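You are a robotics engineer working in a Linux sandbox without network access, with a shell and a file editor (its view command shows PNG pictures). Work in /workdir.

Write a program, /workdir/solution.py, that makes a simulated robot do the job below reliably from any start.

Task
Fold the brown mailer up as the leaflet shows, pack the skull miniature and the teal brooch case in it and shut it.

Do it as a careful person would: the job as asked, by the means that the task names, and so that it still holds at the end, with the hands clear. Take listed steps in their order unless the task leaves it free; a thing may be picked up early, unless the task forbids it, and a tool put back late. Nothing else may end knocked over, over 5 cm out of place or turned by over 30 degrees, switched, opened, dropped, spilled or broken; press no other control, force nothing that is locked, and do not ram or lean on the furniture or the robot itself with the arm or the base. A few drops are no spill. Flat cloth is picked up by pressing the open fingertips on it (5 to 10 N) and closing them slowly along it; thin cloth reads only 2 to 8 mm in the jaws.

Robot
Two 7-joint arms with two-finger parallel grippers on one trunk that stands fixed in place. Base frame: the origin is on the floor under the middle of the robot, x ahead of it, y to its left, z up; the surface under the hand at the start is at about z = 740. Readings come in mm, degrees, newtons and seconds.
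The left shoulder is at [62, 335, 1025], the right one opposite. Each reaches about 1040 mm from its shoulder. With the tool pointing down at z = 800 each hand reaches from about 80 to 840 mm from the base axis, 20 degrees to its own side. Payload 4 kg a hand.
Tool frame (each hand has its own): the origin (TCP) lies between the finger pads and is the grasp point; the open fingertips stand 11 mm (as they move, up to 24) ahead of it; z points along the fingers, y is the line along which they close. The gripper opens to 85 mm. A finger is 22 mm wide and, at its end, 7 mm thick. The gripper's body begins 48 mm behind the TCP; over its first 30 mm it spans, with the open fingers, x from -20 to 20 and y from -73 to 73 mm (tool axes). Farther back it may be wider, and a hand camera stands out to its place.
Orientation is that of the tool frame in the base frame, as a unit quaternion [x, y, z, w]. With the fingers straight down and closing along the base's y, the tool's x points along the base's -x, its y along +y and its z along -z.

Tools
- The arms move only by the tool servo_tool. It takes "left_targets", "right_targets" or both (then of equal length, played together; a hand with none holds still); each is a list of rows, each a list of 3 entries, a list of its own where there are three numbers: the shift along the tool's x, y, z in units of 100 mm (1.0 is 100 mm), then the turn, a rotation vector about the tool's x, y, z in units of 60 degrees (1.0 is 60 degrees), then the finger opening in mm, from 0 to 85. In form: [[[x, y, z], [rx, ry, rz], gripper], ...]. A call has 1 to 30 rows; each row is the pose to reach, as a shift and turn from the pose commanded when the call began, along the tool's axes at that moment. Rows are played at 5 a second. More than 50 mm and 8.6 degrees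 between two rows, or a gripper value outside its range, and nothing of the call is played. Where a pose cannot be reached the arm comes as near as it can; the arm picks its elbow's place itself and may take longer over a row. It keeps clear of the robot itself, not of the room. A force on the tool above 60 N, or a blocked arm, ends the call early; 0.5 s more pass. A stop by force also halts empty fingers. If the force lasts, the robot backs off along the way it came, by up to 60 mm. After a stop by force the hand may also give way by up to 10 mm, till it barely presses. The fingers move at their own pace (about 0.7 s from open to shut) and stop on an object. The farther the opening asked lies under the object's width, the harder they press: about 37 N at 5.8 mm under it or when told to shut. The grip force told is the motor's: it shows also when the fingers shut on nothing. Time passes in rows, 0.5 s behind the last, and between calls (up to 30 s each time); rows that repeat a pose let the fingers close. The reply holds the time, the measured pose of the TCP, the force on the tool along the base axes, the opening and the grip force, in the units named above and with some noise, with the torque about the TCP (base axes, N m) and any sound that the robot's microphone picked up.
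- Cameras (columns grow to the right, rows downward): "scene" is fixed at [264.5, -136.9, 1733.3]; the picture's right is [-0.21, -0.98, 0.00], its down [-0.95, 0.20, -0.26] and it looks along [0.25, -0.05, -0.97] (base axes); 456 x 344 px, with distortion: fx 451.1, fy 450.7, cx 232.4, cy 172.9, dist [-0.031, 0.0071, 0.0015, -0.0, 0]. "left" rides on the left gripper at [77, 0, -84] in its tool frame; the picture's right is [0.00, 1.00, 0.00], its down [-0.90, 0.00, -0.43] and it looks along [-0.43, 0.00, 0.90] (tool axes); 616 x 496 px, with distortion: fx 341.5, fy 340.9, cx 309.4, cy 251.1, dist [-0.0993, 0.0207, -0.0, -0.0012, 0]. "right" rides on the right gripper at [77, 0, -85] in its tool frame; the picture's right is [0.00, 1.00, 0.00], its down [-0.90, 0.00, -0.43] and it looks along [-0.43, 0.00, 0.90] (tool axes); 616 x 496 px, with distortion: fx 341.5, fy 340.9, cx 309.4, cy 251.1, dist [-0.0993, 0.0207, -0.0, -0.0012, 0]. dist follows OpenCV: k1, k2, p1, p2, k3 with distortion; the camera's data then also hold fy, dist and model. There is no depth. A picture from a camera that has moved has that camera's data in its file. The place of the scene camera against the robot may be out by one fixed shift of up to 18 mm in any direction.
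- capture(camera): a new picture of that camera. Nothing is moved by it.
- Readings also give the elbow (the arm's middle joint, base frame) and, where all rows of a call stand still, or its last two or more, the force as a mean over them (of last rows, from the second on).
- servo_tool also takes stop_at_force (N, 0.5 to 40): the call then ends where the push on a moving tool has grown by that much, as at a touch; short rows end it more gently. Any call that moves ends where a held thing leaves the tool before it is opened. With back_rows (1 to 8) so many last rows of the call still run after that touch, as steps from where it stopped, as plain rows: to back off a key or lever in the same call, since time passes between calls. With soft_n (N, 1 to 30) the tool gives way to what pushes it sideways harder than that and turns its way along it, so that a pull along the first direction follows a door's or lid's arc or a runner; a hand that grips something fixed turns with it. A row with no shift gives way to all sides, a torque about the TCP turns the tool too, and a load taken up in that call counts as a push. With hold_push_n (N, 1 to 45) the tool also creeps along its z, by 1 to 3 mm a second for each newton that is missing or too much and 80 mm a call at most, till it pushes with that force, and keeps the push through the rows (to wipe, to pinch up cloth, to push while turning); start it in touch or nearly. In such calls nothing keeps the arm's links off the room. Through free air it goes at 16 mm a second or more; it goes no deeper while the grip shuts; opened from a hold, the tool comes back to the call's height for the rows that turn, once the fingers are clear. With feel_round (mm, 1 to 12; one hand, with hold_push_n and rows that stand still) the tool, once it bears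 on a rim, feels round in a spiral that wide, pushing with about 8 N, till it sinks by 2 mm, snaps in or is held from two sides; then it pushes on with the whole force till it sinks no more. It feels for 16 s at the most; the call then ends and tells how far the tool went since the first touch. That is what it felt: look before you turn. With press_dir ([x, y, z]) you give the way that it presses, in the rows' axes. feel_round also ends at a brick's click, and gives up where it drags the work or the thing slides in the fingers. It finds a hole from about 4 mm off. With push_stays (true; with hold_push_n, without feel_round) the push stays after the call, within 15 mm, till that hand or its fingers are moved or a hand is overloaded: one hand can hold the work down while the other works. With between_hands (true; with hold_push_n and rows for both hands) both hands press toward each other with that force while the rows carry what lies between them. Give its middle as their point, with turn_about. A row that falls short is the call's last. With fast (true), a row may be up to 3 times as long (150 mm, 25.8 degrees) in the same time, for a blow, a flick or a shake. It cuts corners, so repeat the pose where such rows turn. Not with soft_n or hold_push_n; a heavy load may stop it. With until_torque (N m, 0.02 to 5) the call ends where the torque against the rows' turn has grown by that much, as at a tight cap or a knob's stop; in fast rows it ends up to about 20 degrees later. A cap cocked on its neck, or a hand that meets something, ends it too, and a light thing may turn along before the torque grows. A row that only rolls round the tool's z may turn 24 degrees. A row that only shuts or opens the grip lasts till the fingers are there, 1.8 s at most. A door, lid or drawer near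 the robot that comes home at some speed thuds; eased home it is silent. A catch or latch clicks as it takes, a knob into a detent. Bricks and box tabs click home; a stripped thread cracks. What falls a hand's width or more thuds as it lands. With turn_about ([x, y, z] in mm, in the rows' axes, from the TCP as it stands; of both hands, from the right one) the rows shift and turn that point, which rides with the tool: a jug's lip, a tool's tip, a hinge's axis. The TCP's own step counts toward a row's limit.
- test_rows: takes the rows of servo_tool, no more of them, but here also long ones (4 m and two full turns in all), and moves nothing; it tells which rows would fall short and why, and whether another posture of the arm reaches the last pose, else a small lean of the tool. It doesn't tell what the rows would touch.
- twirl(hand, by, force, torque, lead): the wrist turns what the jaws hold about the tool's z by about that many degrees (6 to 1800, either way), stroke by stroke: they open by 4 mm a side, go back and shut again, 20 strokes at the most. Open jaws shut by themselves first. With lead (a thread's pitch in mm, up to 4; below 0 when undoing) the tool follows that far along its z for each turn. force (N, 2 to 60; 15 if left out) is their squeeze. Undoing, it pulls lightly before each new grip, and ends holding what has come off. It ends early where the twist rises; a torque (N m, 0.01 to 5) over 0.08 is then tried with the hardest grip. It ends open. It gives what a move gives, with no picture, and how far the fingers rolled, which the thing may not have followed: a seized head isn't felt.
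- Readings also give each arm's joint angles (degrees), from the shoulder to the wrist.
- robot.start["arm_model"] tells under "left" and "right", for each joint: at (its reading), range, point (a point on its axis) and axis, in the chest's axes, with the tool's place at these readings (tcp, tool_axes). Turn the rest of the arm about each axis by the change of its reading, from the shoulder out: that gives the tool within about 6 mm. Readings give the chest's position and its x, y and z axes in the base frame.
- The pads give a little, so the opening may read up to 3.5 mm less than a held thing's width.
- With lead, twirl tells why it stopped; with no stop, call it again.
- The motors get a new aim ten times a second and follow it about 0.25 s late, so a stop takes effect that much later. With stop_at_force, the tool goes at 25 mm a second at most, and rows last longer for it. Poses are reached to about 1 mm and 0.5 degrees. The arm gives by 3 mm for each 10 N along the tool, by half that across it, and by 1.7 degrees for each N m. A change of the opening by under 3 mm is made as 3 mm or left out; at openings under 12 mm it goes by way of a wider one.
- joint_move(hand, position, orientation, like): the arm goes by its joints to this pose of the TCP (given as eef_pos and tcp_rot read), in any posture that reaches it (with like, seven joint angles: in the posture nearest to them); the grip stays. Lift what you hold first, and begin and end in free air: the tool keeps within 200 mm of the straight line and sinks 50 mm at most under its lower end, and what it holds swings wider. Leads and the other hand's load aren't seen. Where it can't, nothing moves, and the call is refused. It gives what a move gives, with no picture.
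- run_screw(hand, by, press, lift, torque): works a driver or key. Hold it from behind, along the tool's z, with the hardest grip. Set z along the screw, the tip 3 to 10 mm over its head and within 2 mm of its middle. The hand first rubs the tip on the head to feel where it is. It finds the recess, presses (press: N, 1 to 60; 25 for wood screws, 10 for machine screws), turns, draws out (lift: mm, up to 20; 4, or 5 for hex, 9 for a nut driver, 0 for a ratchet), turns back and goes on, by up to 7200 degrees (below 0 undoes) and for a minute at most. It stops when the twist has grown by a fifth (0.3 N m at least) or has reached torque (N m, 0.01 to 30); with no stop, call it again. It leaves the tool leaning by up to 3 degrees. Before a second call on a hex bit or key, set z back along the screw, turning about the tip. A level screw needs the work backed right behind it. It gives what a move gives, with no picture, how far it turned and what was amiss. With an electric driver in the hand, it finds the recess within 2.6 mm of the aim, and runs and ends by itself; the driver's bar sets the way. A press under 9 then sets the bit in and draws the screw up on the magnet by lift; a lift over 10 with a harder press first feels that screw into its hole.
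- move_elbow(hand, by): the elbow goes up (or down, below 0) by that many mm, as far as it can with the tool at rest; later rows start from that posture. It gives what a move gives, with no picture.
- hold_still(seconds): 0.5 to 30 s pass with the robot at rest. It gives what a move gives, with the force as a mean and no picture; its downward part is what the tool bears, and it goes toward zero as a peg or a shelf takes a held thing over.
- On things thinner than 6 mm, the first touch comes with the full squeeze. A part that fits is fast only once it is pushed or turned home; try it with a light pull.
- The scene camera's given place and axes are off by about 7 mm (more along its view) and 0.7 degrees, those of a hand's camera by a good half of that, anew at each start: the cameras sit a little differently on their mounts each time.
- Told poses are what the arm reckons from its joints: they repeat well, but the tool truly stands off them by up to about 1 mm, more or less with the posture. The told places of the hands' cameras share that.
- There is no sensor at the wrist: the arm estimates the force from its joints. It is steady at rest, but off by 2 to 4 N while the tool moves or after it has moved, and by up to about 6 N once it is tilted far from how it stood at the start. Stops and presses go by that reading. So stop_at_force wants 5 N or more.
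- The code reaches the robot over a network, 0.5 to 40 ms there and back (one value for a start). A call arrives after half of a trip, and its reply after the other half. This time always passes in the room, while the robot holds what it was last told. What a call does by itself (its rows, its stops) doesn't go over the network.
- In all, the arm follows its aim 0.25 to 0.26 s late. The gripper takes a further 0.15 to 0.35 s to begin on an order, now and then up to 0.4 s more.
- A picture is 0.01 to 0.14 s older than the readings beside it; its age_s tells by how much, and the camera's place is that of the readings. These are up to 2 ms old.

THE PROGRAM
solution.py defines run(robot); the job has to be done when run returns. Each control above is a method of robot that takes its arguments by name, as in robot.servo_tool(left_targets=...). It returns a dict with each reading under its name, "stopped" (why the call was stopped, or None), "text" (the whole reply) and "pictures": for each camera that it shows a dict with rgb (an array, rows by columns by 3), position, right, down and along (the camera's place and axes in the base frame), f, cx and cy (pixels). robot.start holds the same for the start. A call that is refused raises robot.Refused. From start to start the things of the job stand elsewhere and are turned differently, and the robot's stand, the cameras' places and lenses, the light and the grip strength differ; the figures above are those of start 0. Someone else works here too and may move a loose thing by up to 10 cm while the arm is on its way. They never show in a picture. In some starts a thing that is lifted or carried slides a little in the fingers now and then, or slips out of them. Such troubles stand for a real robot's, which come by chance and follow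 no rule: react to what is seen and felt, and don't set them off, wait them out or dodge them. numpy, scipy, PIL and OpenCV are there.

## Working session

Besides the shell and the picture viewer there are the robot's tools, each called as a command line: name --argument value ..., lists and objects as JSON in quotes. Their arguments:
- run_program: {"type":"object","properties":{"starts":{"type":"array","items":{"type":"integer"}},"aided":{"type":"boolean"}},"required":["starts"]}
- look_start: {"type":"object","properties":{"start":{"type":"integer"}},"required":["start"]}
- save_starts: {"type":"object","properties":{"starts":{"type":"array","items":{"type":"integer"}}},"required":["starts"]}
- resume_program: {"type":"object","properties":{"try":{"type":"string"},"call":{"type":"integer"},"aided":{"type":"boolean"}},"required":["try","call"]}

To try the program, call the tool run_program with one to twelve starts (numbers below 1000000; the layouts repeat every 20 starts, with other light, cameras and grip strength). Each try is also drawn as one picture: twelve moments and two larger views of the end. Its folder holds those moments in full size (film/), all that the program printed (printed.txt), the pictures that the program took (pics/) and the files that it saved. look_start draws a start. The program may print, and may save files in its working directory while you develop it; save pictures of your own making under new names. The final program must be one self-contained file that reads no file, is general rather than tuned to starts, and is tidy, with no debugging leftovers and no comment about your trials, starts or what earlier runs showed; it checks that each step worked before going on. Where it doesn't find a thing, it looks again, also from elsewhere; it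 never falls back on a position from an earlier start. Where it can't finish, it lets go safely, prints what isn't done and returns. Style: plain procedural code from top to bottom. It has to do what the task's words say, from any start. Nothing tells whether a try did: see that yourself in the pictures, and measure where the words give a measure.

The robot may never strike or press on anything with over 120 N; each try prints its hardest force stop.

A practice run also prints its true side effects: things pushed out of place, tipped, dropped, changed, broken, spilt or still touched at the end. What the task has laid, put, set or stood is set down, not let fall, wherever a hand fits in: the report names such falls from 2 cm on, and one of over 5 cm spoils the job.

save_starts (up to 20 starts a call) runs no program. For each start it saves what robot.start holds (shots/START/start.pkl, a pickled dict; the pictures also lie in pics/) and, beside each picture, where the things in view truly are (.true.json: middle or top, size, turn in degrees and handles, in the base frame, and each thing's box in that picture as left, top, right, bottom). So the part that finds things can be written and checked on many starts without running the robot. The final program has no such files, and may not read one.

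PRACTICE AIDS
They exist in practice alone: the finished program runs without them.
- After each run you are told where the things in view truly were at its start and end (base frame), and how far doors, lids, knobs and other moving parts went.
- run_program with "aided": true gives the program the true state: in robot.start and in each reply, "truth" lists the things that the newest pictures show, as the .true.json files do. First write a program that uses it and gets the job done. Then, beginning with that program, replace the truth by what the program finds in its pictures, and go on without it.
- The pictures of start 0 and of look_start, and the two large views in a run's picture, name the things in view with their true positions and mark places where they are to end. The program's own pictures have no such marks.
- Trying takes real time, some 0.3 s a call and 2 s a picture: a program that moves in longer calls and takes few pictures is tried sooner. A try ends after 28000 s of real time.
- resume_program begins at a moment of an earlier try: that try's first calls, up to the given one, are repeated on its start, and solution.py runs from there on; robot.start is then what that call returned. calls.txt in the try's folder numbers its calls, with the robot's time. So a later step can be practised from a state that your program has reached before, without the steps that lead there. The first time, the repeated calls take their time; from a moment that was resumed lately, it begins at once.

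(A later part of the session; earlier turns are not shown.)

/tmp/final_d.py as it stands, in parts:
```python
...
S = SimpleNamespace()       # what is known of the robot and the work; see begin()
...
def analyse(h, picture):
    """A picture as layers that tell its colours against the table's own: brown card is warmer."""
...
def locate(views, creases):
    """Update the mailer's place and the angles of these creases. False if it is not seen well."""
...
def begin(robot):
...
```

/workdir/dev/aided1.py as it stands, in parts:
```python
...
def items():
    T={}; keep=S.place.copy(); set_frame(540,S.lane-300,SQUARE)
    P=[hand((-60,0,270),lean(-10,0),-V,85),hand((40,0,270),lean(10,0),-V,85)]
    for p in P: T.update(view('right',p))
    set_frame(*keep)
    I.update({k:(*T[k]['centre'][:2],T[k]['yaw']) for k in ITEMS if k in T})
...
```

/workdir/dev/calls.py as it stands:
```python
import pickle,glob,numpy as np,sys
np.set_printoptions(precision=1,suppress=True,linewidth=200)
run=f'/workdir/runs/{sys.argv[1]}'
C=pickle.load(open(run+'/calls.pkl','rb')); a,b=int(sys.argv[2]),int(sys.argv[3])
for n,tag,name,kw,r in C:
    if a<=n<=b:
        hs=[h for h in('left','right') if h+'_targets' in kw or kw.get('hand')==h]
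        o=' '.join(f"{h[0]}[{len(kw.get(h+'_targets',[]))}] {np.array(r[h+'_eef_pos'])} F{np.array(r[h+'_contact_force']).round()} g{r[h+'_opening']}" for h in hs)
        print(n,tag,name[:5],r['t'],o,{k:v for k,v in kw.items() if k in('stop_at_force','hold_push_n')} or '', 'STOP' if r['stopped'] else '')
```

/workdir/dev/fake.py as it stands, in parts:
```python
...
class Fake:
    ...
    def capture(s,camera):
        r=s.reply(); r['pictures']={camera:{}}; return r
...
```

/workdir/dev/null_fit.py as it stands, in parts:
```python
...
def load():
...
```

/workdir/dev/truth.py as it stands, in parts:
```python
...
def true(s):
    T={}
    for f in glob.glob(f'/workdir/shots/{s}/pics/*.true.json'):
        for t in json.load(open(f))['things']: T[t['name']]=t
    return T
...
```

```bash
cd /workdir && sed -n 168,187p runs/080_start54302/calls.txt | tr '\n' ';'; echo; python dev/calls.py 082_start54302 177 192; grep -l "stayed flat" runs/*/printed.txt | tr '\n' ' '
```

```text
168 349.7 s servo_tool;169 351.8 s servo_tool;170 353.0 s servo_tool;171 355.0 s servo_tool;172 355.9 s servo_tool;173 358.4 s servo_tool;174 359.7 s servo_tool;175 361.7 s servo_tool;176 361.7 s capture;177 363.4 s servo_tool;178 365.2 s servo_tool;179 369.2 s servo_tool;180 370.3 s servo_tool;181 371.6 s servo_tool;182 375.8 s servo_tool;183 377.1 s servo_tool;184 378.2 s servo_tool;185 379.1 s servo_tool;186 384.0 s servo_tool;187 389.4 s servo_tool;
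178 lock the left side servo 367.5 l[2] [459.7 134.4 788.6] F[-1.  0.  2.] g30.0  
179 lock the left side servo 370.0 l[6] [440.1 253.6 938.7] F[-2.  0.  1.] g30.0  
180 lock the left side servo 373.9 r[17] [454.8  15.9 843.2] F[ 1. -1. -0.] g36.3  
181 lock the left side servo 375.0 r[3] [459.4  25.8 787.9] F[ 1. -0. -0.] g36.3  
182 lock the left side servo 376.4 r[4] [458.8  25.6 788.7] F[ 0. -1. -0.] g2.6  
183 lock the left side servo 381.2 l[18] [504.6 323.8 831.9] F[-2.  1.  2.] g0.0  
184 lock the left side servo 382.6 l[4] [504.2 324.4 771.3] F[-1.  2.  4.] g0.0 r[4] [459.   18.7 792.3] F[1. 2. 1.] g2.6  
185 lock the left side servo 383.7 l[3] [504.1 289.1 767.4] F[-3.  2.  3.] g0.0  
186 lock the left side servo 384.7 r[2] [458.6  24.6 788.8] F[-1. -1.  2.] g2.6  
187 lock the left side servo 389.0 l[18] [504.1 185.  863.8] F[-1.  3.  2.] g0.0  
188 lock the left side servo 394.8 l[24] [503.2 150.4 778.2] F[ 0. -1.  0.] g30.7  
189 lock the left side servo 397.9 l[13] [503.8 159.9 780.6] F[-0.  1.  3.] g9.2  
190 lock the left side servo 400.1 l[8] [504.  159.8 778.4] F[-6.  2. 21.] g9.2  
191 lock the left side servo 401.2 l[3] [504.1 160.7 771.8] F[-2.  0. -0.] g12.5  
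192 lock the left side servo 403.2 l[5] [503.9 159.  836.2] F[-1.  1.  0.] g0.0  
runs/050_start0/printed.txt runs/050_start12/printed.txt runs/050_start5/printed.txt runs/070_start14666/printed.txt runs/071_start30916/printed.txt runs/080_start54302/printed.txt 
```

```bash
cd /workdir && cat > solution.py <<'EOF'
import numpy as np
def run(robot):
    s = robot.start
    print('\n'.join(l for l in s['text'].split('\n') if 'eef' in l or 'rot' in l or 'opening' in l or 'force' in l))
    for cam in ('left', 'right', 'scene'):
        r = robot.capture(camera=cam)
        t = r['truth']; t = t['things'] if isinstance(t, dict) else t
        for x in t:
            if x['name'] in ('brown mailer', 'brown mailer left outer wall', 'brown mailer left wall top', 'brown mailer left inner wall', 'brown mailer front wall'):
                print(cam, {k: v for k, v in x.items() if k in ('name', 'centre', 'yaw', 'tilt', 'now')})
EOF
```

```text
(no output)
```

resume_program --try "080_start54302" --call 183 --aided true

```text
start 54302: the program ran to its end; ended at 377 s after 3 calls; force stops 0; side effects: art mailer front is still touched; picture: runs/083_start54302/film.png
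truly, at the start (base frame, mm): brown mailer middle [530.0, 126.0, 741.0], turned -93.0 degrees; skull miniature middle [478.0, -167.0, 748.0], turned -86.0 degrees; brown mailer inside top [534.0, 125.0, 743.0], turned -93.0 degrees; teal brooch case middle [535.0, -253.0, 748.0], turned -50.0 degrees; brown mailer left outer wall middle [537.0, 238.0, 741.0], turned to -0.0 degrees (shut 90.0, open 0.0); brown mailer left front ear middle [457.0, 233.0, 741.0], turned to -0.0 degrees (shut 90.0, open 0.0); brown mailer front wall middle [450.0, 130.0, 741.0], turned to 0.0 degrees (shut 90.0, open 0.0); brown mailer left wall top middle [539.0, 270.0, 741.0], turned to -0.0 degrees (shut 90.0, open 0.0); brown mailer left back ear middle [615.0, 223.0, 741.0], turned to 0.0 degrees (shut 90.0, open 0.0); brown mailer left inner wall middle [541.0, 302.0, 741.0], turned to -0.0 degrees (shut 90.0, open 0.0); brown mailer back wall middle [611.0, 121.0, 741.0], turned to -0.0 degrees (shut 90.0, open 0.0); brown mailer right front ear middle [445.0, 28.0, 741.0], turned to -0.0 degrees (shut 90.0, open 0.0); brown mailer right outer wall middle [524.0, 13.0, 741.0], turned to -0.0 degrees (shut 90.0, open 0.0); brown mailer left lid wing middle [695.0, 209.0, 741.0], turned to 0.0 degrees (shut 90.0, open 0.0); brown mailer right back ear middle [603.0, 19.0, 741.0], turned to 0.0 degrees (shut 90.0, open 0.0); brown mailer lid middle [689.0, 116.0, 741.0], turned to -0.0 degrees (shut 90.0, open 0.0)
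truly, at the end (base frame, mm): brown mailer middle [510.0, 80.0, 754.0], turned -90.0 degrees; skull miniature middle [481.0, -345.0, 748.0], turned -150.0 degrees; brown mailer inside top [514.0, 80.0, 755.0], turned -90.0 degrees; teal brooch case middle [535.0, -253.0, 748.0], turned -50.0 degrees; brown mailer right wall top middle [510.0, -8.0, 799.0], turned to 88.6 degrees (shut 90.0, open 0.0); brown mailer right inner wall middle [510.0, 0.0, 772.0], turned to 90.7 degrees (shut 90.0, open 0.0); brown mailer front wall middle [458.0, 76.0, 782.0], turned to 90.1 degrees (shut 90.0, open 0.0); brown mailer right outer wall middle [510.0, -7.0, 770.0], turned to 89.5 degrees (shut 90.0, open 0.0); brown mailer left inner wall middle [509.0, 254.0, 782.0], turned to 0.8 degrees (shut 90.0, open 0.0); brown mailer left wall top middle [509.0, 223.0, 776.0], turned to 1.1 degrees (shut 90.0, open 0.0); brown mailer back wall middle [562.0, 76.0, 783.0], turned to 88.7 degrees (shut 90.0, open 0.0); press platen middle [598.0, 405.0, 761.0], turned 0.0 degrees; brown mailer right lid wing middle [563.0, -28.0, 847.0], turned to 1.3 degrees (shut 90.0, open 0.0); brown mailer lid middle [563.0, 65.0, 861.0], turned to 1.0 degrees (shut 90.0, open 0.0); brown mailer left outer wall middle [509.0, 192.0, 771.0], turned to 0.7 degrees (shut 90.0, open 0.0); brown mailer left front ear middle [480.0, 156.0, 793.0], turned to 86.9 degrees (shut 90.0, open 0.0)
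truly, parts that move: brown mailer left outer wall turns from 90 (shut) to 0 (open) degrees: -0 at the start, -0 to 3.2 on the way, 0.7 at the end; brown mailer left front ear turns from 90 (shut) to 0 (open) degrees: -0 at the start, -67 to 171 on the way, 86.9 at the end; brown mailer front wall turns from 90 (shut) to 0 (open) degrees: 0 at the start, 0 to 157.6 on the way, 90.1 at the end; brown mailer left wall top turns from 90 (shut) to 0 (open) degrees: -0 at the start, -0 to 1.2 on the way, 1.1 at the end; brown mailer left back ear turns from 90 (shut) to 0 (open) degrees: 0 at the start, -78.5 to 162.8 on the way, 82 at the end; brown mailer left inner wall turns from 90 (shut) to 0 (open) degrees: -0 at the start, -0 to 0.9 on the way, 0.8 at the end; brown mailer back wall turns from 90 (shut) to 0 (open) degrees: -0 at the start, -0 to 163.6 on the way, 88.7 at the end; brown mailer right front ear turns from 90 (shut) to 0 (open) degrees: -0 at the start, -55.7 to 172 on the way, 89.4 at the end
left_eef_pos: [503.2, 324.3, 771.7]
left_tcp_rot: [0.0, 0.913, -0.408, 0.001]
left_contact_force: [-1.1, 0.8, 2.6]
left_opening: 0.0
left_finger_force: 34.7
right_eef_pos: [458.9, 18.3, 791.8]
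right_tcp_rot: [0.698, -0.694, -0.126, -0.126]
right_contact_force: [-0.2, 1.4, -1.7]
right_opening: 2.6
right_finger_force: 37.6
left {'name': 'brown mailer', 'centre': [510.0, 80.0, 754.0], 'yaw': -90.0, 'tilt': 9}
left {'name': 'brown mailer front wall', 'centre': [458.0, 76.0, 782.0], 'now': 90.1}
left {'name': 'brown mailer left inner wall', 'centre': [509.0, 254.0, 782.0], 'now': 0.8}
left {'name': 'brown mailer left wall top', 'centre': [509.0, 223.0, 776.0], 'now': 1.1}
right {'name': 'brown mailer', 'centre': [510.0, 80.0, 754.0], 'yaw': -90.0, 'tilt': 9}
right {'name': 'brown mailer front wall', 'centre': [458.0, 76.0, 782.0], 'now': 90.1}
right {'name': 'brown mailer left inner wall', 'centre': [509.0, 254.0, 782.0], 'now': 0.8}
right {'name': 'brown mailer left wall top', 'centre': [509.0, 223.0, 776.0], 'now': 1.1}
scene {'name': 'brown mailer', 'centre': [510.0, 80.0, 754.0], 'yaw': -90.0, 'tilt': 9}
scene {'name': 'brown mailer front wall', 'centre': [458.0, 76.0, 782.0], 'now': 90.1}
scene {'name': 'brown mailer left inner wall', 'centre': [509.0, 254.0, 782.0], 'now': 0.8}
scene {'name': 'brown mailer left wall top', 'centre': [509.0, 223.0, 776.0], 'now': 1.1}
scene {'name': 'brown mailer left outer wall', 'centre': [509.0, 192.0, 771.0], 'now': 0.7}
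```

resume_program --try "080_start54302" --call 185 --aided true

```text
start 54302: the program ran to its end; ended at 379 s after 3 calls; force stops 0; side effects: art mailer front is still touched; art mailer left inner is still touched; picture: runs/084_start54302/film.png
truly, at the start (base frame, mm): brown mailer middle [530.0, 126.0, 741.0], turned -93.0 degrees; skull miniature middle [478.0, -167.0, 748.0], turned -86.0 degrees; brown mailer inside top [534.0, 125.0, 743.0], turned -93.0 degrees; teal brooch case middle [535.0, -253.0, 748.0], turned -50.0 degrees; brown mailer left outer wall middle [537.0, 238.0, 741.0], turned to -0.0 degrees (shut 90.0, open 0.0); brown mailer left front ear middle [457.0, 233.0, 741.0], turned to -0.0 degrees (shut 90.0, open 0.0); brown mailer front wall middle [450.0, 130.0, 741.0], turned to 0.0 degrees (shut 90.0, open 0.0); brown mailer left wall top middle [539.0, 270.0, 741.0], turned to -0.0 degrees (shut 90.0, open 0.0); brown mailer left back ear middle [615.0, 223.0, 741.0], turned to 0.0 degrees (shut 90.0, open 0.0); brown mailer left inner wall middle [541.0, 302.0, 741.0], turned to -0.0 degrees (shut 90.0, open 0.0); brown mailer back wall middle [611.0, 121.0, 741.0], turned to -0.0 degrees (shut 90.0, open 0.0); brown mailer right front ear middle [445.0, 28.0, 741.0], turned to -0.0 degrees (shut 90.0, open 0.0); brown mailer right outer wall middle [524.0, 13.0, 741.0], turned to -0.0 degrees (shut 90.0, open 0.0); brown mailer left lid wing middle [695.0, 209.0, 741.0], turned to 0.0 degrees (shut 90.0, open 0.0); brown mailer right back ear middle [603.0, 19.0, 741.0], turned to 0.0 degrees (shut 90.0, open 0.0); brown mailer lid middle [689.0, 116.0, 741.0], turned to -0.0 degrees (shut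 90.0, open 0.0)
truly, at the end (base frame, mm): brown mailer middle [510.0, 81.0, 742.0], turned -90.0 degrees; skull miniature middle [481.0, -345.0, 748.0], turned -150.0 degrees; brown mailer inside top [514.0, 81.0, 744.0], turned -90.0 degrees; teal brooch case middle [535.0, -253.0, 748.0], turned -50.0 degrees; brown mailer left inner wall middle [510.0, 253.0, 767.0], turned to 5.4 degrees (shut 90.0, open 0.0); brown mailer right wall top middle [510.0, 0.0, 800.0], turned to 88.6 degrees (shut 90.0, open 0.0); brown mailer right inner wall middle [510.0, 4.0, 772.0], turned to 90.7 degrees (shut 90.0, open 0.0); brown mailer front wall middle [458.0, 81.0, 771.0], turned to 90.2 degrees (shut 90.0, open 0.0); brown mailer right outer wall middle [510.0, -3.0, 771.0], turned to 89.5 degrees (shut 90.0, open 0.0); brown mailer left wall top middle [510.0, 224.0, 755.0], turned to 6.2 degrees (shut 90.0, open 0.0); brown mailer right back ear middle [539.0, 1.0, 770.0], turned to 89.4 degrees (shut 90.0, open 0.0); brown mailer left outer wall middle [510.0, 193.0, 748.0], turned to 11.1 degrees (shut 90.0, open 0.0); brown mailer back wall middle [562.0, 81.0, 772.0], turned to 88.7 degrees (shut 90.0, open 0.0); brown mailer right lid wing middle [562.0, -13.0, 850.0], turned to 1.3 degrees (shut 90.0, open 0.0); brown mailer left front ear middle [481.0, 162.0, 770.0], turned to 86.8 degrees (shut 90.0, open 0.0); brown mailer left back ear middle [540.0, 164.0, 771.0], turned to 82.0 degrees (shut 90.0, open 0.0)
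truly, parts that move: brown mailer left outer wall turns from 90 (shut) to 0 (open) degrees: -0 at the start, -0 to 11.1 on the way, 11.1 at the end; brown mailer left front ear turns from 90 (shut) to 0 (open) degrees: -0 at the start, -0 to 86.9 on the way, 86.8 at the end; brown mailer front wall turns from 90 (shut) to 0 (open) degrees: 0 at the start, 0 to 90.2 on the way, 90.2 at the end; brown mailer left wall top turns from 90 (shut) to 0 (open) degrees: -0 at the start, -0 to 6.2 on the way, 6.2 at the end; brown mailer left back ear turns from 90 (shut) to 0 (open) degrees: 0 at the start, 0 to 82 on the way, 82 at the end; brown mailer left inner wall turns from 90 (shut) to 0 (open) degrees: -0 at the start, -0 to 5.4 on the way, 5.4 at the end; brown mailer back wall turns from 90 (shut) to 0 (open) degrees: -0 at the start, -0 to 88.7 on the way, 88.7 at the end; brown mailer right front ear turns from 90 (shut) to 0 (open) degrees: -0 at the start, -0 to -0 on the way, -0 at the end
left_eef_pos: [503.4, 289.6, 767.6]
left_tcp_rot: [0.0, 0.913, -0.407, 0.001]
left_contact_force: [-1.9, 1.7, 2.8]
left_opening: 0.0
left_finger_force: 34.6
right_eef_pos: [458.5, 25.3, 788.4]
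right_tcp_rot: [-0.703, 0.703, 0.075, 0.076]
right_contact_force: [1.5, -2.5, -0.9]
right_opening: 2.6
right_finger_force: 37.6
left {'name': 'brown mailer', 'centre': [510.0, 81.0, 742.0], 'yaw': -90.0, 'tilt': 0}
left {'name': 'brown mailer left inner wall', 'centre': [510.0, 253.0, 767.0], 'now': 5.4}
left {'name': 'brown mailer front wall', 'centre': [458.0, 81.0, 771.0], 'now': 90.2}
left {'name': 'brown mailer left wall top', 'centre': [510.0, 224.0, 755.0], 'now': 6.2}
left {'name': 'brown mailer left outer wall', 'centre': [510.0, 193.0, 748.0], 'now': 11.1}
right {'name': 'brown mailer', 'centre': [510.0, 81.0, 742.0], 'yaw': -90.0, 'tilt': 0}
right {'name': 'brown mailer left inner wall', 'centre': [510.0, 253.0, 767.0], 'now': 5.4}
right {'name': 'brown mailer front wall', 'centre': [458.0, 81.0, 771.0], 'now': 90.2}
right {'name': 'brown mailer left wall top', 'centre': [510.0, 224.0, 755.0], 'now': 6.2}
right {'name': 'brown mailer left outer wall', 'centre': [510.0, 193.0, 748.0], 'now': 11.1}
scene {'name': 'brown mailer', 'centre': [510.0, 81.0, 742.0], 'yaw': -90.0, 'tilt': 0}
scene {'name': 'brown mailer left inner wall', 'centre': [510.0, 253.0, 767.0], 'now': 5.4}
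scene {'name': 'brown mailer front wall', 'centre': [458.0, 81.0, 771.0], 'now': 90.2}
scene {'name': 'brown mailer left wall top', 'centre': [510.0, 224.0, 755.0], 'now': 6.2}
scene {'name': 'brown mailer left outer wall', 'centre': [510.0, 193.0, 748.0], 'now': 11.1}
```

resume_program --try "080_start54302" --call 186 --aided true

```text
start 54302: the program ran to its end; ended at 383 s after 3 calls; force stops 0; side effects: art mailer front is still touched; art mailer left inner is still touched; picture: runs/085_start54302/film.png
truly, at the start (base frame, mm): brown mailer middle [530.0, 126.0, 741.0], turned -93.0 degrees; skull miniature middle [478.0, -167.0, 748.0], turned -86.0 degrees; brown mailer inside top [534.0, 125.0, 743.0], turned -93.0 degrees; teal brooch case middle [535.0, -253.0, 748.0], turned -50.0 degrees; brown mailer left outer wall middle [537.0, 238.0, 741.0], turned to -0.0 degrees (shut 90.0, open 0.0); brown mailer left front ear middle [457.0, 233.0, 741.0], turned to -0.0 degrees (shut 90.0, open 0.0); brown mailer front wall middle [450.0, 130.0, 741.0], turned to 0.0 degrees (shut 90.0, open 0.0); brown mailer left wall top middle [539.0, 270.0, 741.0], turned to -0.0 degrees (shut 90.0, open 0.0); brown mailer left back ear middle [615.0, 223.0, 741.0], turned to 0.0 degrees (shut 90.0, open 0.0); brown mailer left inner wall middle [541.0, 302.0, 741.0], turned to -0.0 degrees (shut 90.0, open 0.0); brown mailer back wall middle [611.0, 121.0, 741.0], turned to -0.0 degrees (shut 90.0, open 0.0); brown mailer right front ear middle [445.0, 28.0, 741.0], turned to -0.0 degrees (shut 90.0, open 0.0); brown mailer right outer wall middle [524.0, 13.0, 741.0], turned to -0.0 degrees (shut 90.0, open 0.0); brown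 mailer left lid wing middle [695.0, 209.0, 741.0], turned to 0.0 degrees (shut 90.0, open 0.0); brown mailer right back ear middle [603.0, 19.0, 741.0], turned to 0.0 degrees (shut 90.0, open 0.0); brown mailer lid middle [689.0, 116.0, 741.0], turned to -0.0 degrees (shut 90.0, open 0.0)
truly, at the end (base frame, mm): brown mailer middle [510.0, 81.0, 742.0], turned -90.0 degrees; skull miniature middle [481.0, -345.0, 748.0], turned -150.0 degrees; brown mailer inside top [514.0, 81.0, 743.0], turned -90.0 degrees; teal brooch case middle [535.0, -253.0, 748.0], turned -50.0 degrees; brown mailer left inner wall middle [510.0, 168.0, 835.0], turned to 5.7 degrees (shut 90.0, open 0.0); brown mailer right wall top middle [510.0, 1.0, 800.0], turned to 88.6 degrees (shut 90.0, open 0.0); brown mailer right inner wall middle [510.0, 5.0, 772.0], turned to 90.7 degrees (shut 90.0, open 0.0); brown mailer front wall middle [458.0, 81.0, 771.0], turned to 90.0 degrees (shut 90.0, open 0.0); brown mailer right outer wall middle [510.0, -3.0, 771.0], turned to 89.5 degrees (shut 90.0, open 0.0); brown mailer left lid wing middle [562.0, 174.0, 851.0], turned to 1.2 degrees (shut 90.0, open 0.0); brown mailer left wall top middle [510.0, 171.0, 804.0], turned to 6.5 degrees (shut 90.0, open 0.0); brown mailer right back ear middle [539.0, 1.0, 770.0], turned to 89.4 degrees (shut 90.0, open 0.0); brown mailer left outer wall middle [510.0, 168.0, 771.0], turned to 83.3 degrees (shut 90.0, open 0.0); brown mailer left front ear middle [481.0, 161.0, 770.0], turned to 88.9 degrees (shut 90.0, open 0.0); brown mailer left back ear middle [539.0, 161.0, 770.0], turned to 88.8 degrees (shut 90.0, open 0.0); brown mailer back wall middle [562.0, 81.0, 771.0], turned to 88.7 degrees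 (shut 90.0, open 0.0)
truly, parts that move: brown mailer left outer wall turns from 90 (shut) to 0 (open) degrees: -0 at the start, -0 to 83.3 on the way, 83.3 at the end; brown mailer left front ear turns from 90 (shut) to 0 (open) degrees: -0 at the start, -0 to 88.9 on the way, 88.9 at the end; brown mailer front wall turns from 90 (shut) to 0 (open) degrees: 0 at the start, 0 to 90.2 on the way, 90 at the end; brown mailer left wall top turns from 90 (shut) to 0 (open) degrees: -0 at the start, -0 to 6.5 on the way, 6.5 at the end; brown mailer left back ear turns from 90 (shut) to 0 (open) degrees: 0 at the start, 0 to 88.8 on the way, 88.8 at the end; brown mailer left inner wall turns from 90 (shut) to 0 (open) degrees: -0 at the start, -0 to 5.7 on the way, 5.7 at the end; brown mailer back wall turns from 90 (shut) to 0 (open) degrees: -0 at the start, -0 to 88.7 on the way, 88.7 at the end; brown mailer right front ear turns from 90 (shut) to 0 (open) degrees: -0 at the start, -0 to -0 on the way, -0 at the end
left_eef_pos: [503.2, 184.7, 863.9]
left_tcp_rot: [0.0, 0.977, -0.215, 0.001]
left_contact_force: [-1.7, 2.4, 1.2]
left_opening: 0.0
left_finger_force: 34.7
right_eef_pos: [458.4, 25.5, 788.4]
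right_tcp_rot: [-0.703, 0.704, 0.075, 0.075]
right_contact_force: [0.6, -1.8, -0.2]
right_opening: 2.6
right_finger_force: 37.6
left {'name': 'brown mailer', 'centre': [510.0, 81.0, 742.0], 'yaw': -90.0, 'tilt': 0}
left {'name': 'brown mailer left inner wall', 'centre': [510.0, 168.0, 835.0], 'now': 5.7}
left {'name': 'brown mailer front wall', 'centre': [458.0, 81.0, 771.0], 'now': 90.0}
left {'name': 'brown mailer left wall top', 'centre': [510.0, 171.0, 804.0], 'now': 6.5}
left {'name': 'brown mailer left outer wall', 'centre': [510.0, 168.0, 771.0], 'now': 83.3}
right {'name': 'brown mailer', 'centre': [510.0, 81.0, 742.0], 'yaw': -90.0, 'tilt': 0}
right {'name': 'brown mailer left inner wall', 'centre': [510.0, 168.0, 835.0], 'now': 5.7}
right {'name': 'brown mailer front wall', 'centre': [458.0, 81.0, 771.0], 'now': 90.0}
right {'name': 'brown mailer left wall top', 'centre': [510.0, 171.0, 804.0], 'now': 6.5}
right {'name': 'brown mailer left outer wall', 'centre': [510.0, 168.0, 771.0], 'now': 83.3}
scene {'name': 'brown mailer', 'centre': [510.0, 81.0, 742.0], 'yaw': -90.0, 'tilt': 0}
scene {'name': 'brown mailer left inner wall', 'centre': [510.0, 168.0, 835.0], 'now': 5.7}
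scene {'name': 'brown mailer front wall', 'centre': [458.0, 81.0, 771.0], 'now': 90.0}
scene {'name': 'brown mailer left wall top', 'centre': [510.0, 171.0, 804.0], 'now': 6.5}
scene {'name': 'brown mailer left outer wall', 'centre': [510.0, 168.0, 771.0], 'now': 83.3}
```

resume_program --try "080_start54302" --call 187 --aided true

```text
start 54302: the program ran to its end; ended at 389 s after 3 calls; force stops 0; side effects: art mailer front is still touched; art mailer left side is still touched; art mailer left inner is still touched; picture: runs/086_start54302/film.png
truly, at the start (base frame, mm): brown mailer middle [530.0, 126.0, 741.0], turned -93.0 degrees; skull miniature middle [478.0, -167.0, 748.0], turned -86.0 degrees; brown mailer inside top [534.0, 125.0, 743.0], turned -93.0 degrees; teal brooch case middle [535.0, -253.0, 748.0], turned -50.0 degrees; brown mailer left outer wall middle [537.0, 238.0, 741.0], turned to -0.0 degrees (shut 90.0, open 0.0); brown mailer left front ear middle [457.0, 233.0, 741.0], turned to -0.0 degrees (shut 90.0, open 0.0); brown mailer front wall middle [450.0, 130.0, 741.0], turned to 0.0 degrees (shut 90.0, open 0.0); brown mailer left wall top middle [539.0, 270.0, 741.0], turned to -0.0 degrees (shut 90.0, open 0.0); brown mailer left back ear middle [615.0, 223.0, 741.0], turned to 0.0 degrees (shut 90.0, open 0.0); brown mailer left inner wall middle [541.0, 302.0, 741.0], turned to -0.0 degrees (shut 90.0, open 0.0); brown mailer back wall middle [611.0, 121.0, 741.0], turned to -0.0 degrees (shut 90.0, open 0.0); brown mailer right front ear middle [445.0, 28.0, 741.0], turned to -0.0 degrees (shut 90.0, open 0.0); brown mailer right outer wall middle [524.0, 13.0, 741.0], turned to -0.0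 degrees (shut 90.0, open 0.0); brown mailer left lid wing middle [695.0, 209.0, 741.0], turned to 0.0 degrees (shut 90.0, open 0.0); brown mailer right back ear middle [603.0, 19.0, 741.0], turned to 0.0 degrees (shut 90.0, open 0.0); brown mailer lid middle [689.0, 116.0, 741.0], turned to -0.0 degrees (shut 90.0, open 0.0)
truly, at the end (base frame, mm): brown mailer middle [509.0, 81.0, 742.0], turned -90.0 degrees; skull miniature middle [481.0, -345.0, 748.0], turned -150.0 degrees; brown mailer inside top [513.0, 81.0, 743.0], turned -90.0 degrees; teal brooch case middle [535.0, -253.0, 748.0], turned -50.0 degrees; brown mailer left inner wall middle [509.0, 144.0, 773.0], turned to 52.6 degrees (shut 90.0, open 0.0); brown mailer left outer wall middle [509.0, 164.0, 771.0], turned to 90.3 degrees (shut 90.0, open 0.0); brown mailer left wall top middle [509.0, 161.0, 799.0], turned to 99.2 degrees (shut 90.0, open 0.0); brown mailer left front ear middle [480.0, 161.0, 769.0], turned to 89.8 degrees (shut 90.0, open 0.0); brown mailer right wall top middle [509.0, 1.0, 800.0], turned to 88.6 degrees (shut 90.0, open 0.0); brown mailer right inner wall middle [509.0, 5.0, 772.0], turned to 90.7 degrees (shut 90.0, open 0.0); brown mailer front wall middle [458.0, 81.0, 770.0], turned to 89.9 degrees (shut 90.0, open 0.0); brown mailer right outer wall middle [509.0, -2.0, 771.0], turned to 89.5 degrees (shut 90.0, open 0.0); brown mailer back wall middle [561.0, 81.0, 771.0], turned to 88.7 degrees (shut 90.0, open 0.0); brown mailer left lid wing middle [562.0, 175.0, 850.0], turned to 1.2 degrees (shut 90.0, open 0.0); brown mailer lid middle [562.0, 81.0, 850.0], turned to 1.0 degrees (shut 90.0, open 0.0); brown mailer tuck flap middle [563.0, 82.0, 925.0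], turned to -0.0 degrees (shut 90.0, open 0.0)
truly, parts that move: brown mailer left outer wall turns from 90 (shut) to 0 (open) degrees: -0 at the start, -0 to 90.3 on the way, 90.3 at the end; brown mailer left front ear turns from 90 (shut) to 0 (open) degrees: -0 at the start, -0 to 89.8 on the way, 89.8 at the end; brown mailer front wall turns from 90 (shut) to 0 (open) degrees: 0 at the start, 0 to 90.2 on the way, 89.9 at the end; brown mailer left wall top turns from 90 (shut) to 0 (open) degrees: -0 at the start, -0 to 99.2 on the way, 99.2 at the end; brown mailer left back ear turns from 90 (shut) to 0 (open) degrees: 0 at the start, 0 to 89.8 on the way, 89.8 at the end; brown mailer left inner wall turns from 90 (shut) to 0 (open) degrees: -0 at the start, -0 to 52.6 on the way, 52.6 at the end; brown mailer back wall turns from 90 (shut) to 0 (open) degrees: -0 at the start, -0 to 88.7 on the way, 88.7 at the end; brown mailer right front ear turns from 90 (shut) to 0 (open) degrees: -0 at the start, -0 to -0 on the way, -0 at the end
left_eef_pos: [503.0, 149.9, 779.6]
left_tcp_rot: [-0.001, 1.0, 0.001, 0.002]
left_contact_force: [-1.0, 0.6, 1.6]
left_opening: 31.7
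left_finger_force: 0.7
right_eef_pos: [458.1, 25.6, 788.6]
right_tcp_rot: [0.704, -0.703, -0.074, -0.074]
right_contact_force: [-0.3, 0.6, -2.0]
right_opening: 2.6
right_finger_force: 37.6
left {'name': 'brown mailer', 'centre': [509.0, 81.0, 742.0], 'yaw': -90.0, 'tilt': 0}
left {'name': 'brown mailer left inner wall', 'centre': [509.0, 144.0, 773.0], 'now': 52.6}
left {'name': 'brown mailer left outer wall', 'centre': [509.0, 164.0, 771.0], 'now': 90.3}
left {'name': 'brown mailer left wall top', 'centre': [509.0, 161.0, 799.0], 'now': 99.2}
left {'name': 'brown mailer front wall', 'centre': [458.0, 81.0, 770.0], 'now': 89.9}
right {'name': 'brown mailer', 'centre': [509.0, 81.0, 742.0], 'yaw': -90.0, 'tilt': 0}
right {'name': 'brown mailer left inner wall', 'centre': [509.0, 144.0, 773.0], 'now': 52.6}
right {'name': 'brown mailer left outer wall', 'centre': [509.0, 164.0, 771.0], 'now': 90.3}
right {'name': 'brown mailer left wall top', 'centre': [509.0, 161.0, 799.0], 'now': 99.2}
right {'name': 'brown mailer front wall', 'centre': [458.0, 81.0, 770.0], 'now': 89.9}
scene {'name': 'brown mailer', 'centre': [509.0, 81.0, 742.0], 'yaw': -90.0, 'tilt': 0}
scene {'name': 'brown mailer left inner wall', 'centre': [509.0, 144.0, 773.0], 'now': 52.6}
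scene {'name': 'brown mailer left outer wall', 'centre': [509.0, 164.0, 771.0], 'now': 90.3}
scene {'name': 'brown mailer left wall top', 'centre': [509.0, 161.0, 799.0], 'now': 99.2}
scene {'name': 'brown mailer front wall', 'centre': [458.0, 81.0, 770.0], 'now': 89.9}
```

resume_program --try "080_start54302" --call 203 --aided true

```text
start 54302: the program ran to its end; ended at 420 s after 3 calls; force stops 0; side effects: none; picture: runs/087_start54302/film.png
truly, at the start (base frame, mm): brown mailer middle [530.0, 126.0, 741.0], turned -93.0 degrees; skull miniature middle [478.0, -167.0, 748.0], turned -86.0 degrees; brown mailer inside top [534.0, 125.0, 743.0], turned -93.0 degrees; teal brooch case middle [535.0, -253.0, 748.0], turned -50.0 degrees; brown mailer left outer wall middle [537.0, 238.0, 741.0], turned to -0.0 degrees (shut 90.0, open 0.0); brown mailer left front ear middle [457.0, 233.0, 741.0], turned to -0.0 degrees (shut 90.0, open 0.0); brown mailer front wall middle [450.0, 130.0, 741.0], turned to 0.0 degrees (shut 90.0, open 0.0); brown mailer left wall top middle [539.0, 270.0, 741.0], turned to -0.0 degrees (shut 90.0, open 0.0); brown mailer left back ear middle [615.0, 223.0, 741.0], turned to 0.0 degrees (shut 90.0, open 0.0); brown mailer left inner wall middle [541.0, 302.0, 741.0], turned to -0.0 degrees (shut 90.0, open 0.0); brown mailer back wall middle [611.0, 121.0, 741.0], turned to -0.0 degrees (shut 90.0, open 0.0); brown mailer right front ear middle [445.0, 28.0, 741.0], turned to -0.0 degrees (shut 90.0, open 0.0); brown mailer right outer wall middle [524.0, 13.0, 741.0], turned to -0.0 degrees (shut 90.0, open 0.0); brown mailer left lid wing middle [695.0, 209.0, 741.0], turned to 0.0 degrees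 (shut 90.0, open 0.0); brown mailer right back ear middle [603.0, 19.0, 741.0], turned to 0.0 degrees (shut 90.0, open 0.0); brown mailer lid middle [689.0, 116.0, 741.0], turned to -0.0 degrees (shut 90.0, open 0.0)
truly, at the end (base frame, mm): brown mailer middle [510.0, 81.0, 741.0], turned -90.0 degrees; skull miniature middle [481.0, -345.0, 748.0], turned -150.0 degrees; brown mailer inside top [514.0, 81.0, 743.0], turned -90.0 degrees; teal brooch case middle [535.0, -253.0, 748.0], turned -50.0 degrees; brown mailer left lid wing middle [561.0, 174.0, 850.0], turned to 1.1 degrees (shut 90.0, open 0.0); brown mailer tuck flap middle [561.0, 81.0, 925.0], turned to -0.0 degrees (shut 90.0, open 0.0); brown mailer right lid wing middle [561.0, -12.0, 850.0], turned to 1.3 degrees (shut 90.0, open 0.0); brown mailer right wall top middle [510.0, 1.0, 800.0], turned to 88.2 degrees (shut 90.0, open 0.0); brown mailer right front ear middle [481.0, 1.0, 769.0], turned to 89.4 degrees (shut 90.0, open 0.0); brown mailer left wall top middle [510.0, 161.0, 799.0], turned to 94.1 degrees (shut 90.0, open 0.0); brown mailer right outer wall middle [510.0, -3.0, 771.0], turned to 89.5 degrees (shut 90.0, open 0.0); brown mailer lid middle [562.0, 81.0, 849.0], turned to 0.6 degrees (shut 90.0, open 0.0); brown mailer right inner wall middle [510.0, 5.0, 772.0], turned to 91.1 degrees (shut 90.0, open 0.0); brown mailer right back ear middle [539.0, 1.0, 769.0], turned to 89.4 degrees (shut 90.0, open 0.0); brown mailer left outer wall middle [510.0, 165.0, 771.0], turned to 89.5 degrees (shut 90.0, open 0.0); brown mailer left inner wall middle [510.0, 157.0, 771.0], turned to 85.2 degrees (shut 90.0, open 0.0)
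truly, parts that move: brown mailer left outer wall turns from 90 (shut) to 0 (open) degrees: -0 at the start, -0 to 90.3 on the way, 89.5 at the end; brown mailer left front ear turns from 90 (shut) to 0 (open) degrees: -0 at the start, -0 to 89.8 on the way, 89.4 at the end; brown mailer front wall turns from 90 (shut) to 0 (open) degrees: 0 at the start, 0 to 90.5 on the way, 90 at the end; brown mailer left wall top turns from 90 (shut) to 0 (open) degrees: -0 at the start, -0 to 99.2 on the way, 94.1 at the end; brown mailer left back ear turns from 90 (shut) to 0 (open) degrees: 0 at the start, 0 to 89.8 on the way, 89.4 at the end; brown mailer left inner wall turns from 90 (shut) to 0 (open) degrees: -0 at the start, -0 to 109.1 on the way, 85.2 at the end; brown mailer back wall turns from 90 (shut) to 0 (open) degrees: -0 at the start, -0 to 89.6 on the way, 89.6 at the end; brown mailer right front ear turns from 90 (shut) to 0 (open) degrees: -0 at the start, -0 to 89.4 on the way, 89.4 at the end
left_eef_pos: [520.4, 224.2, 990.5]
left_tcp_rot: [0.0, 0.985, -0.172, -0.003]
left_contact_force: [-1.4, 1.3, 0.0]
left_opening: 85.1
left_finger_force: 0.0
right_eef_pos: [438.8, -94.0, 938.5]
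right_tcp_rot: [0.703, -0.703, -0.074, -0.074]
right_contact_force: [0.0, -0.7, -1.6]
right_opening: 30.0
right_finger_force: 0.1
left {'name': 'brown mailer', 'centre': [510.0, 81.0, 741.0], 'yaw': -90.0, 'tilt': 0}
left {'name': 'brown mailer left wall top', 'centre': [510.0, 161.0, 799.0], 'now': 94.1}
left {'name': 'brown mailer left outer wall', 'centre': [510.0, 165.0, 771.0], 'now': 89.5}
left {'name': 'brown mailer left inner wall', 'centre': [510.0, 157.0, 771.0], 'now': 85.2}
right {'name': 'brown mailer', 'centre': [510.0, 81.0, 741.0], 'yaw': -90.0, 'tilt': 0}
right {'name': 'brown mailer left wall top', 'centre': [510.0, 161.0, 799.0], 'now': 94.1}
right {'name': 'brown mailer left outer wall', 'centre': [510.0, 165.0, 771.0], 'now': 89.5}
right {'name': 'brown mailer left inner wall', 'centre': [510.0, 157.0, 771.0], 'now': 85.2}
scene {'name': 'brown mailer', 'centre': [510.0, 81.0, 741.0], 'yaw': -90.0, 'tilt': 0}
scene {'name': 'brown mailer left wall top', 'centre': [510.0, 161.0, 799.0], 'now': 94.1}
scene {'name': 'brown mailer left outer wall', 'centre': [510.0, 165.0, 771.0], 'now': 89.5}
scene {'name': 'brown mailer left inner wall', 'centre': [510.0, 157.0, 771.0], 'now': 85.2}
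```

```bash
cd /workdir && cat > dev/drift.py <<'EOF'
import sys,json,pickle,cv2,numpy as np,glob,os
np.set_printoptions(precision=1,suppress=True,linewidth=200)
G={}; exec(open('/tmp/final_d.py').read(),G); globals().update(G)
run='/workdir/runs/080_start54302'
def pic(n):
    d={k:(np.array(v) if isinstance(v,list) else v) for k,v in json.load(open(f'{run}/pics/{n}.json')).items()}
    d['rgb']=cv2.imread(f'{run}/pics/{n}.png')[...,::-1].copy(); return analyse(n.split('_')[1],d)
st=pickle.load(open(glob.glob('/workdir/shots/*/start.pkl')[0],'rb'))
begin(SimpleNamespace(start=st))
vars(S).update(pickle.load(open('runs/082_start54302/state_177.pkl','rb')))
for ns in (['213_right'],['244_left','246_right'],['254_left'],['283_left','285_right'],['293_left']):
    print(ns,locate([pic(n) for n in ns],('left outer wall',)),S.place,S.angles['left outer wall'])
S.angles.update({'left outer wall':90,'left wall top':94,'left inner wall':85})
for ns in (['315_left','317_right'],['322_left'],['340_right','342_left'],['378_right','379_left'],['412_left'],['426_left'],['437_left']):
    print(ns,locate([pic(n) for n in ns],()),S.place)
EOF
python dev/drift.py; python - <<'EOF'
import cv2,numpy as np
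r='/workdir/runs/080_start54302/'
ims=[cv2.imread(r+'film/08_415s.png'),cv2.imread(r+'film/09_516s.png')]
print([i.shape for i in ims])
cv2.imwrite('/workdir/view/s.png',np.hstack(ims))
EOF
sed -n 80,252p src/2_vision.py
```

```text
['213_right'] True [510.4  80.9 -90.2] -4
['244_left', '246_right'] True [510.3  38.7 -90.2] 0
['254_left'] True [510.3  39.  -90.2] 0
['283_left', '285_right'] True [510.3  38.4 -90.2] 14
['293_left'] True [510.3  38.1 -90.2] 12
['315_left', '317_right'] True [510.3  38.1 -90.2]
['322_left'] True [510.3  37.9 -90.2]
['340_right', '342_left'] True [510.3  38.1 -90.2]
['378_right', '379_left'] True [510.3  38.  -90.2]
['412_left'] True [510.3  35.6 -90.2]
['426_left'] True [510.3  42.9 -90.2]
['437_left'] True [510.3  49.1 -90.2]
[(400, 640, 3), (400, 640, 3)]
                ('wall top', h + ' outer wall', [(141.3, -48.5), (148.2, -48.5), (148.2, 48.5), (141.3, 48.5)]),
                ('inner wall', h + ' wall top', [(148.2, -48), (202.2, -45), (202.2, 45), (148.2, 48)])):
            panels[f'{h} {name}'] = (parent, s * outline[0][0] * U, -s * V, [(s * u, v) for u, v in outline])
    return panels


PANELS = build_panels()
CREASE_RANGES = {'wall': (0, 150), 'ear': (-42, 120), 'lid': (-18, 90), 'flap': (0, 108)}


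def panel_rims(angles):
    """For each panel, points along its rim on both faces, and the way out of it at each."""
    frames, rims = {None: (np.eye(3), CARD / 2 * UP)}, {}
    for name, (parent, crease, axis, outline) in PANELS.items():
        axes, origin = frames[parent]
        fold = turn(axis, angles.get(name, 0))
        axes, origin = frames[name] = axes @ fold, origin + axes @ (crease - fold @ crease)
        corners = np.c_[outline, np.zeros(len(outline))]
        points, ways = [], []
        for a, b in zip(corners, np.roll(corners, -1, 0)):
            count = int(np.linalg.norm(b - a) / 6) + 1
            points.append(np.linspace(a, b, 2 * count + 1)[1::2])
            ways += [unit(b - a)] * count
        faces = np.array([-CARD / 2 * UP, CARD / 2 * UP])[:, None]
        rims[name] = SimpleNamespace(points=(np.vstack(points) + faces) @ axes.T + origin,
                                     along=np.array(ways) @ axes.T,
                                     corners=(corners + faces).reshape(-1, 3) @ axes.T + origin)
    return rims


def placed(place, points):
    return points @ turn(UP, place[2]).T + (place[0], place[1], S.table)


def fill(shape, polygons):
    mask = np.zeros(shape, np.uint8)
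    for polygon in polygons:
        cv2.fillConvexPoly(mask, cv2.convexHull(np.round(polygon * 8).astype(np.int32)), 1, shift=3)
    return mask.astype(np.float32)


def silhouette(view, place, rims):
    return fill(view.light.shape, [project(view, placed(place, np.vstack([*rim.points, rim.corners])))
                                   for rim in rims.values()])


def search(views, yaws, reach):
    """The place within reach where the mailer covers card and has table round it."""
    rims, step, half = panel_rims(S.angles), 4, 75
    points = map_points(step)
    near = np.linalg.norm(points[..., :2] - S.place[:2], axis=2) < reach
    evidence = [sample(view.card - view.table, project(view, points)) for view in views]
    best = (-np.inf, S.place)
    for yaw in yaws:
        score = 0
        for view, layer in zip(views, evidence):
            shadows = []
            for rim in rims.values():
                rays = placed((*S.place[:2], yaw), rim.corners) - view.position
                ground = view.position + rays * (S.table - view.position[2]) / np.minimum(rays[:, 2:], -30)
                shadows.append((ground[:, :2] - S.place[:2])[:, ::-1] / step + half)
            inside = fill((2 * half + 1,) * 2, shadows)
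            kernel = 2 * inside - cv2.dilate(inside, np.ones((11, 11)))
            score = score + near * cv2.filter2D(layer, -1, kernel, borderType=cv2.BORDER_CONSTANT)
        cell = np.array(np.unravel_index(score.argmax(), score.shape))
        best = max(best, (score.max(), np.r_[MAP_FROM + step * cell, yaw]), key=lambda b: b[0])
    return best[1]


def outer_rim(view, place, rim):
    """A panel's rim on whichever face is seen outermost, and the outward normals in the picture."""
    pixels = project(view, placed(place, rim.points))
    tangent = project(view, placed(place, rim.points[0] + rim.along)) - pixels[0]
    normals = tangent[:, ::-1] * (1, -1) / np.maximum(np.linalg.norm(tangent, axis=1, keepdims=True), 1e-6)
    normals *= np.sign(((pixels.mean(0) - pixels.mean((0, 1))) * normals).sum(1, keepdims=True))
    return rim.points[(pixels * normals).sum(2).argmax(0), np.arange(len(normals))], normals


def fit_crease(views, name):
    """Find how far a crease is folded: the mailer must cover card, and the panel's rim must show."""
    def score(angle):
        rims, total = panel_rims({**S.angles, name: angle}), -2 * abs(angle - S.angles[name])
        for view in [view for view in views if view.h in name] or views:
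            points, normals = outer_rim(view, S.place, rims[name])
            across = project(view, placed(S.place, points))[:, None] + np.arange(-5, 2)[:, None] * normals[:, None]
            total += 600 * ramp(np.ptp(sample(view.light, across), axis=1), 0, 0.4).mean()
            total += (silhouette(view, S.place, rims) * (1.3 * view.card - 0.7 * view.table - 0.3)).sum()
        return total

    first, last = CREASE_RANGES[name.split()[-1]]
    coarse = max(np.arange(first, last + 1, 6), key=score)
    S.angles[name] = max(coarse + np.arange(-4, 5, 2), key=score)


def find_edges(view, place, rims, names, reach):
    """Where the outline of these panels truly lies: model points, image normals and pixels found."""
    points, normals = map(np.vstack, zip(*(outer_rim(view, place, rims[name]) for name in names)))
    offsets = np.arange(-reach - 4, reach + 5)
    lines = project(view, placed(place, points))[:, None] + offsets[:, None] * normals[:, None]
    free = sample(silhouette(view, place, rims), lines, 1)[:, reach + 6:reach + 11].max(1) < 0.1
    warm = sample(np.clip(view.warm, 0, 1.3), lines)
    card, table = (sliding_window_view(sample(layer, lines), 3, 1).mean(2) for layer in (view.card, view.table))
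    drops = sliding_window_view(-np.diff(warm), 8, 1)
    score = drops @ np.hanning(10)[1:-1] * (card[:, :-6] > 0.5) * (table[:, 6:] > 0.5)
    rows, best = np.arange(len(points)), (score - 0.01 * np.abs(offsets[4:-4])).argmax(1)
    weights = np.maximum(drops[rows, best], 0) ** 2 + 1e-9
    shift = weights @ np.arange(-3.5, 4) / weights.sum(1)
    good = free & (score[rows, best] > 0.35)
    return points[good], normals[good], (lines[rows, best + 4] + shift[:, None] * normals)[good]


def fit_outline(views, place, names, calibrate=False):
    """Refine the mailer's place, and the cameras' too if asked. Tells how many edge points agree."""
    rims, hands = panel_rims(S.angles), sorted({view.h for view in views}) if calibrate else []
    start = np.array(place, float)

    def misses(x, edges):
        mounts = dict(zip(hands, x[3:].reshape(-1, 6)))
        return [((project(view, placed(x, points), mounts.get(view.h)) - pixels) * normals).sum(1)
                for view, (points, normals, pixels) in zip(views, edges)]

    def residuals(x, edges, scale):
        miss = np.concatenate(misses(x, edges))
        priors = x[3:].reshape(-1, 6) / (1, 1, 1.5, 0.1, 0.1, 0.08)
        return np.r_[miss / (1 + (miss / scale) ** 2) ** 0.35, priors.ravel(), (x[:3] - start) / 20]

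    for reach in (14, 7, 3):
        edges = [find_edges(view, place, rims, names, reach) for view in views]
        x = np.concatenate([place] + [S.mount[h] for h in hands])
        x = least_squares(residuals, x, args=(edges, reach / 3), max_nfev=15).x
        place = x[:3]
        S.mount.update(zip(hands, x[3:].reshape(-1, 6)))
    return place, (np.abs(np.concatenate(misses(x, edges))) < 1.5).sum()


def locate(views, creases):
    """Update the mailer's place and the angles of these creases. False if it is not seen well."""
    flat = not any(S.angles.values())
    steady = [name for name in PANELS if flat or re.search('floor|front wall|outer|top|inner', name)]
    for name in creases:
        fit_crease(views, name)
    guesses = S.place, search(views, S.place[2] + np.arange(-32, 33, 4), 140)
    place, agreeing = max((fit_outline(views, guess, steady) for guess in guesses), key=lambda fit: fit[1])
    if agreeing < 30:
        return False
    if S.holder and S.reply[S.holder + '_opening'] > CARD / 3:      # in the jaws it can only slide sideways
        place = S.place + S.axes[:, 0] * (S.axes[:, 0] @ (place - S.place))
    set_frame(*place[:2], wrap(place[2]))
    for name in creases:
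        fit_crease(views, name)
    return True


def free_table(views):
    """A map (4 mm cells) of where any view shows bare table; stains and crumbs count as such."""
    bare = np.max([sample(view.table, project(view, map_points(4))) for view in views], axis=0)
    return cv2.medianBlur((bare > 0.5).astype(np.uint8), 5)


def measure_table(views):
    """Find the table's front edge, and a lane for the work that is clear of what stands to the left."""
    points, bare = map_points(4), free_table([view for view in views if view.position[0] > 520])
    x, y = points[:, 0, 0], points[0, :, 1]
    blank = fill(bare.shape, [(placed(S.place, rim.corners)[:, :2] - MAP_FROM)[:, ::-1] / 4
                              for rim in panel_rims({}).values()])
    blank = cv2.dilate(blank, np.ones((5, 5))) > 0
    beside = ~blank & (np.abs(y - S.place[1]) < 300)
    share = (bare * beside).sum(1) / beside.sum(1)
    S.edge = x[np.argmax(share > 0.5 * share.max())] - 2
    taken = 1 - (bare | blank)[(x > S.edge + 20) & (x < S.edge + 300)].mean(0)
    S.lane = min(80, y[np.argmax((taken > 0.4) & (y > S.place[1]) | (y > 400))] - 250)
```

View /workdir/view/s.png

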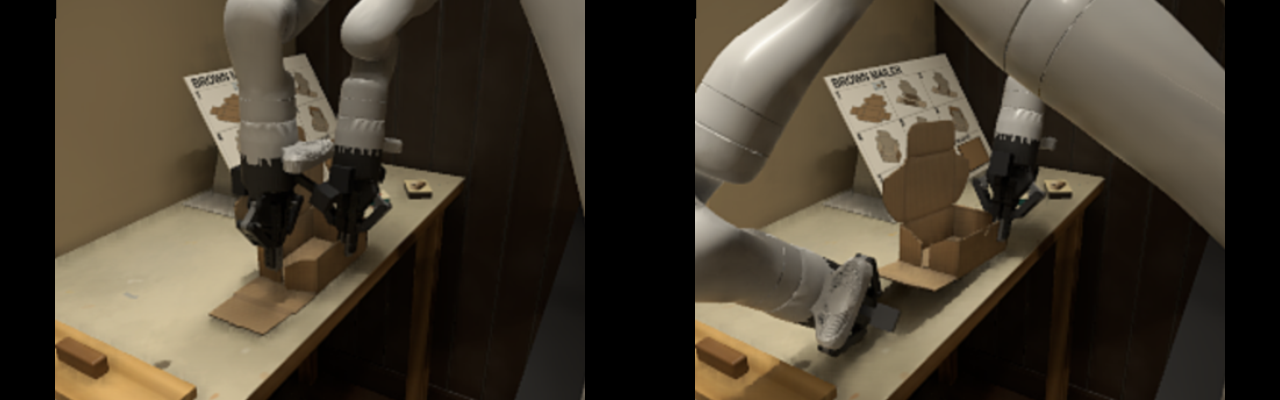

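```bash
cd /workdir && sed -i "s/^for ns in (\['213_right'\]/S.holder=None\nfor ns in (['213_right']/" dev/drift.py && python dev/drift.py; python - <<'EOF'
import json,glob
out={}
for f in sorted(glob.glob('/workdir/shots/*/pics/*.true.json')+glob.glob('/workdir/shots/*/*.true.json')):
    n=int(f.split('/')[3]); t=json.load(open(f)); t=t['things'] if isinstance(t,dict) else t
    for x in t:
        if x['name']=='press platen': out[n%20]=x['centre'][:2]
print(sorted(out.items()))
EOF
grep -h "lane" runs/07[0-8]*/log.txt 2>/dev/null | awk '{print $NF}' | sort -n | uniq -c | tr '\n' ';'
```

```text
['213_right'] True [511.1  80.9 -90.2] -4
['244_left', '246_right'] True [510.9  38.7 -89.6] 2
['254_left'] True [510.9  39.  -89.8] 2
['283_left', '285_right'] True [511.6  38.4 -89.7] 14
['293_left'] True [511.3  38.1 -89.7] 14
['315_left', '317_right'] True [512.2  38.1 -90.2]
['322_left'] True [512.6  37.9 -90.3]
['340_right', '342_left'] True [512.1  38.  -90.2]
['378_right', '379_left'] True [512.2  38.  -90.3]
['412_left'] True [521.8  35.5 -91.4]
['426_left'] True [526.5  42.9 -93.9]
['437_left'] True [531.7  49.  -96. ]
[(1, [598.0, 305.0]), (3, [598.0, 305.0]), (5, [598.0, 355.0]), (7, [598.0, 405.0]), (9, [598.0, 405.0]), (10, [598.0, 355.0]), (11, [598.0, 355.0]), (12, [598.0, 355.0]), (14, [598.0, 255.0]), (15, [598.0, 355.0]), (16, [598.0, 255.0]), (17, [598.0, 355.0]), (18, [598.0, 355.0]), (19, [598.0, 355.0])]
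      5 -34.0;      2 18.0;     15 66.0;      2 70.0;      4 80;
```

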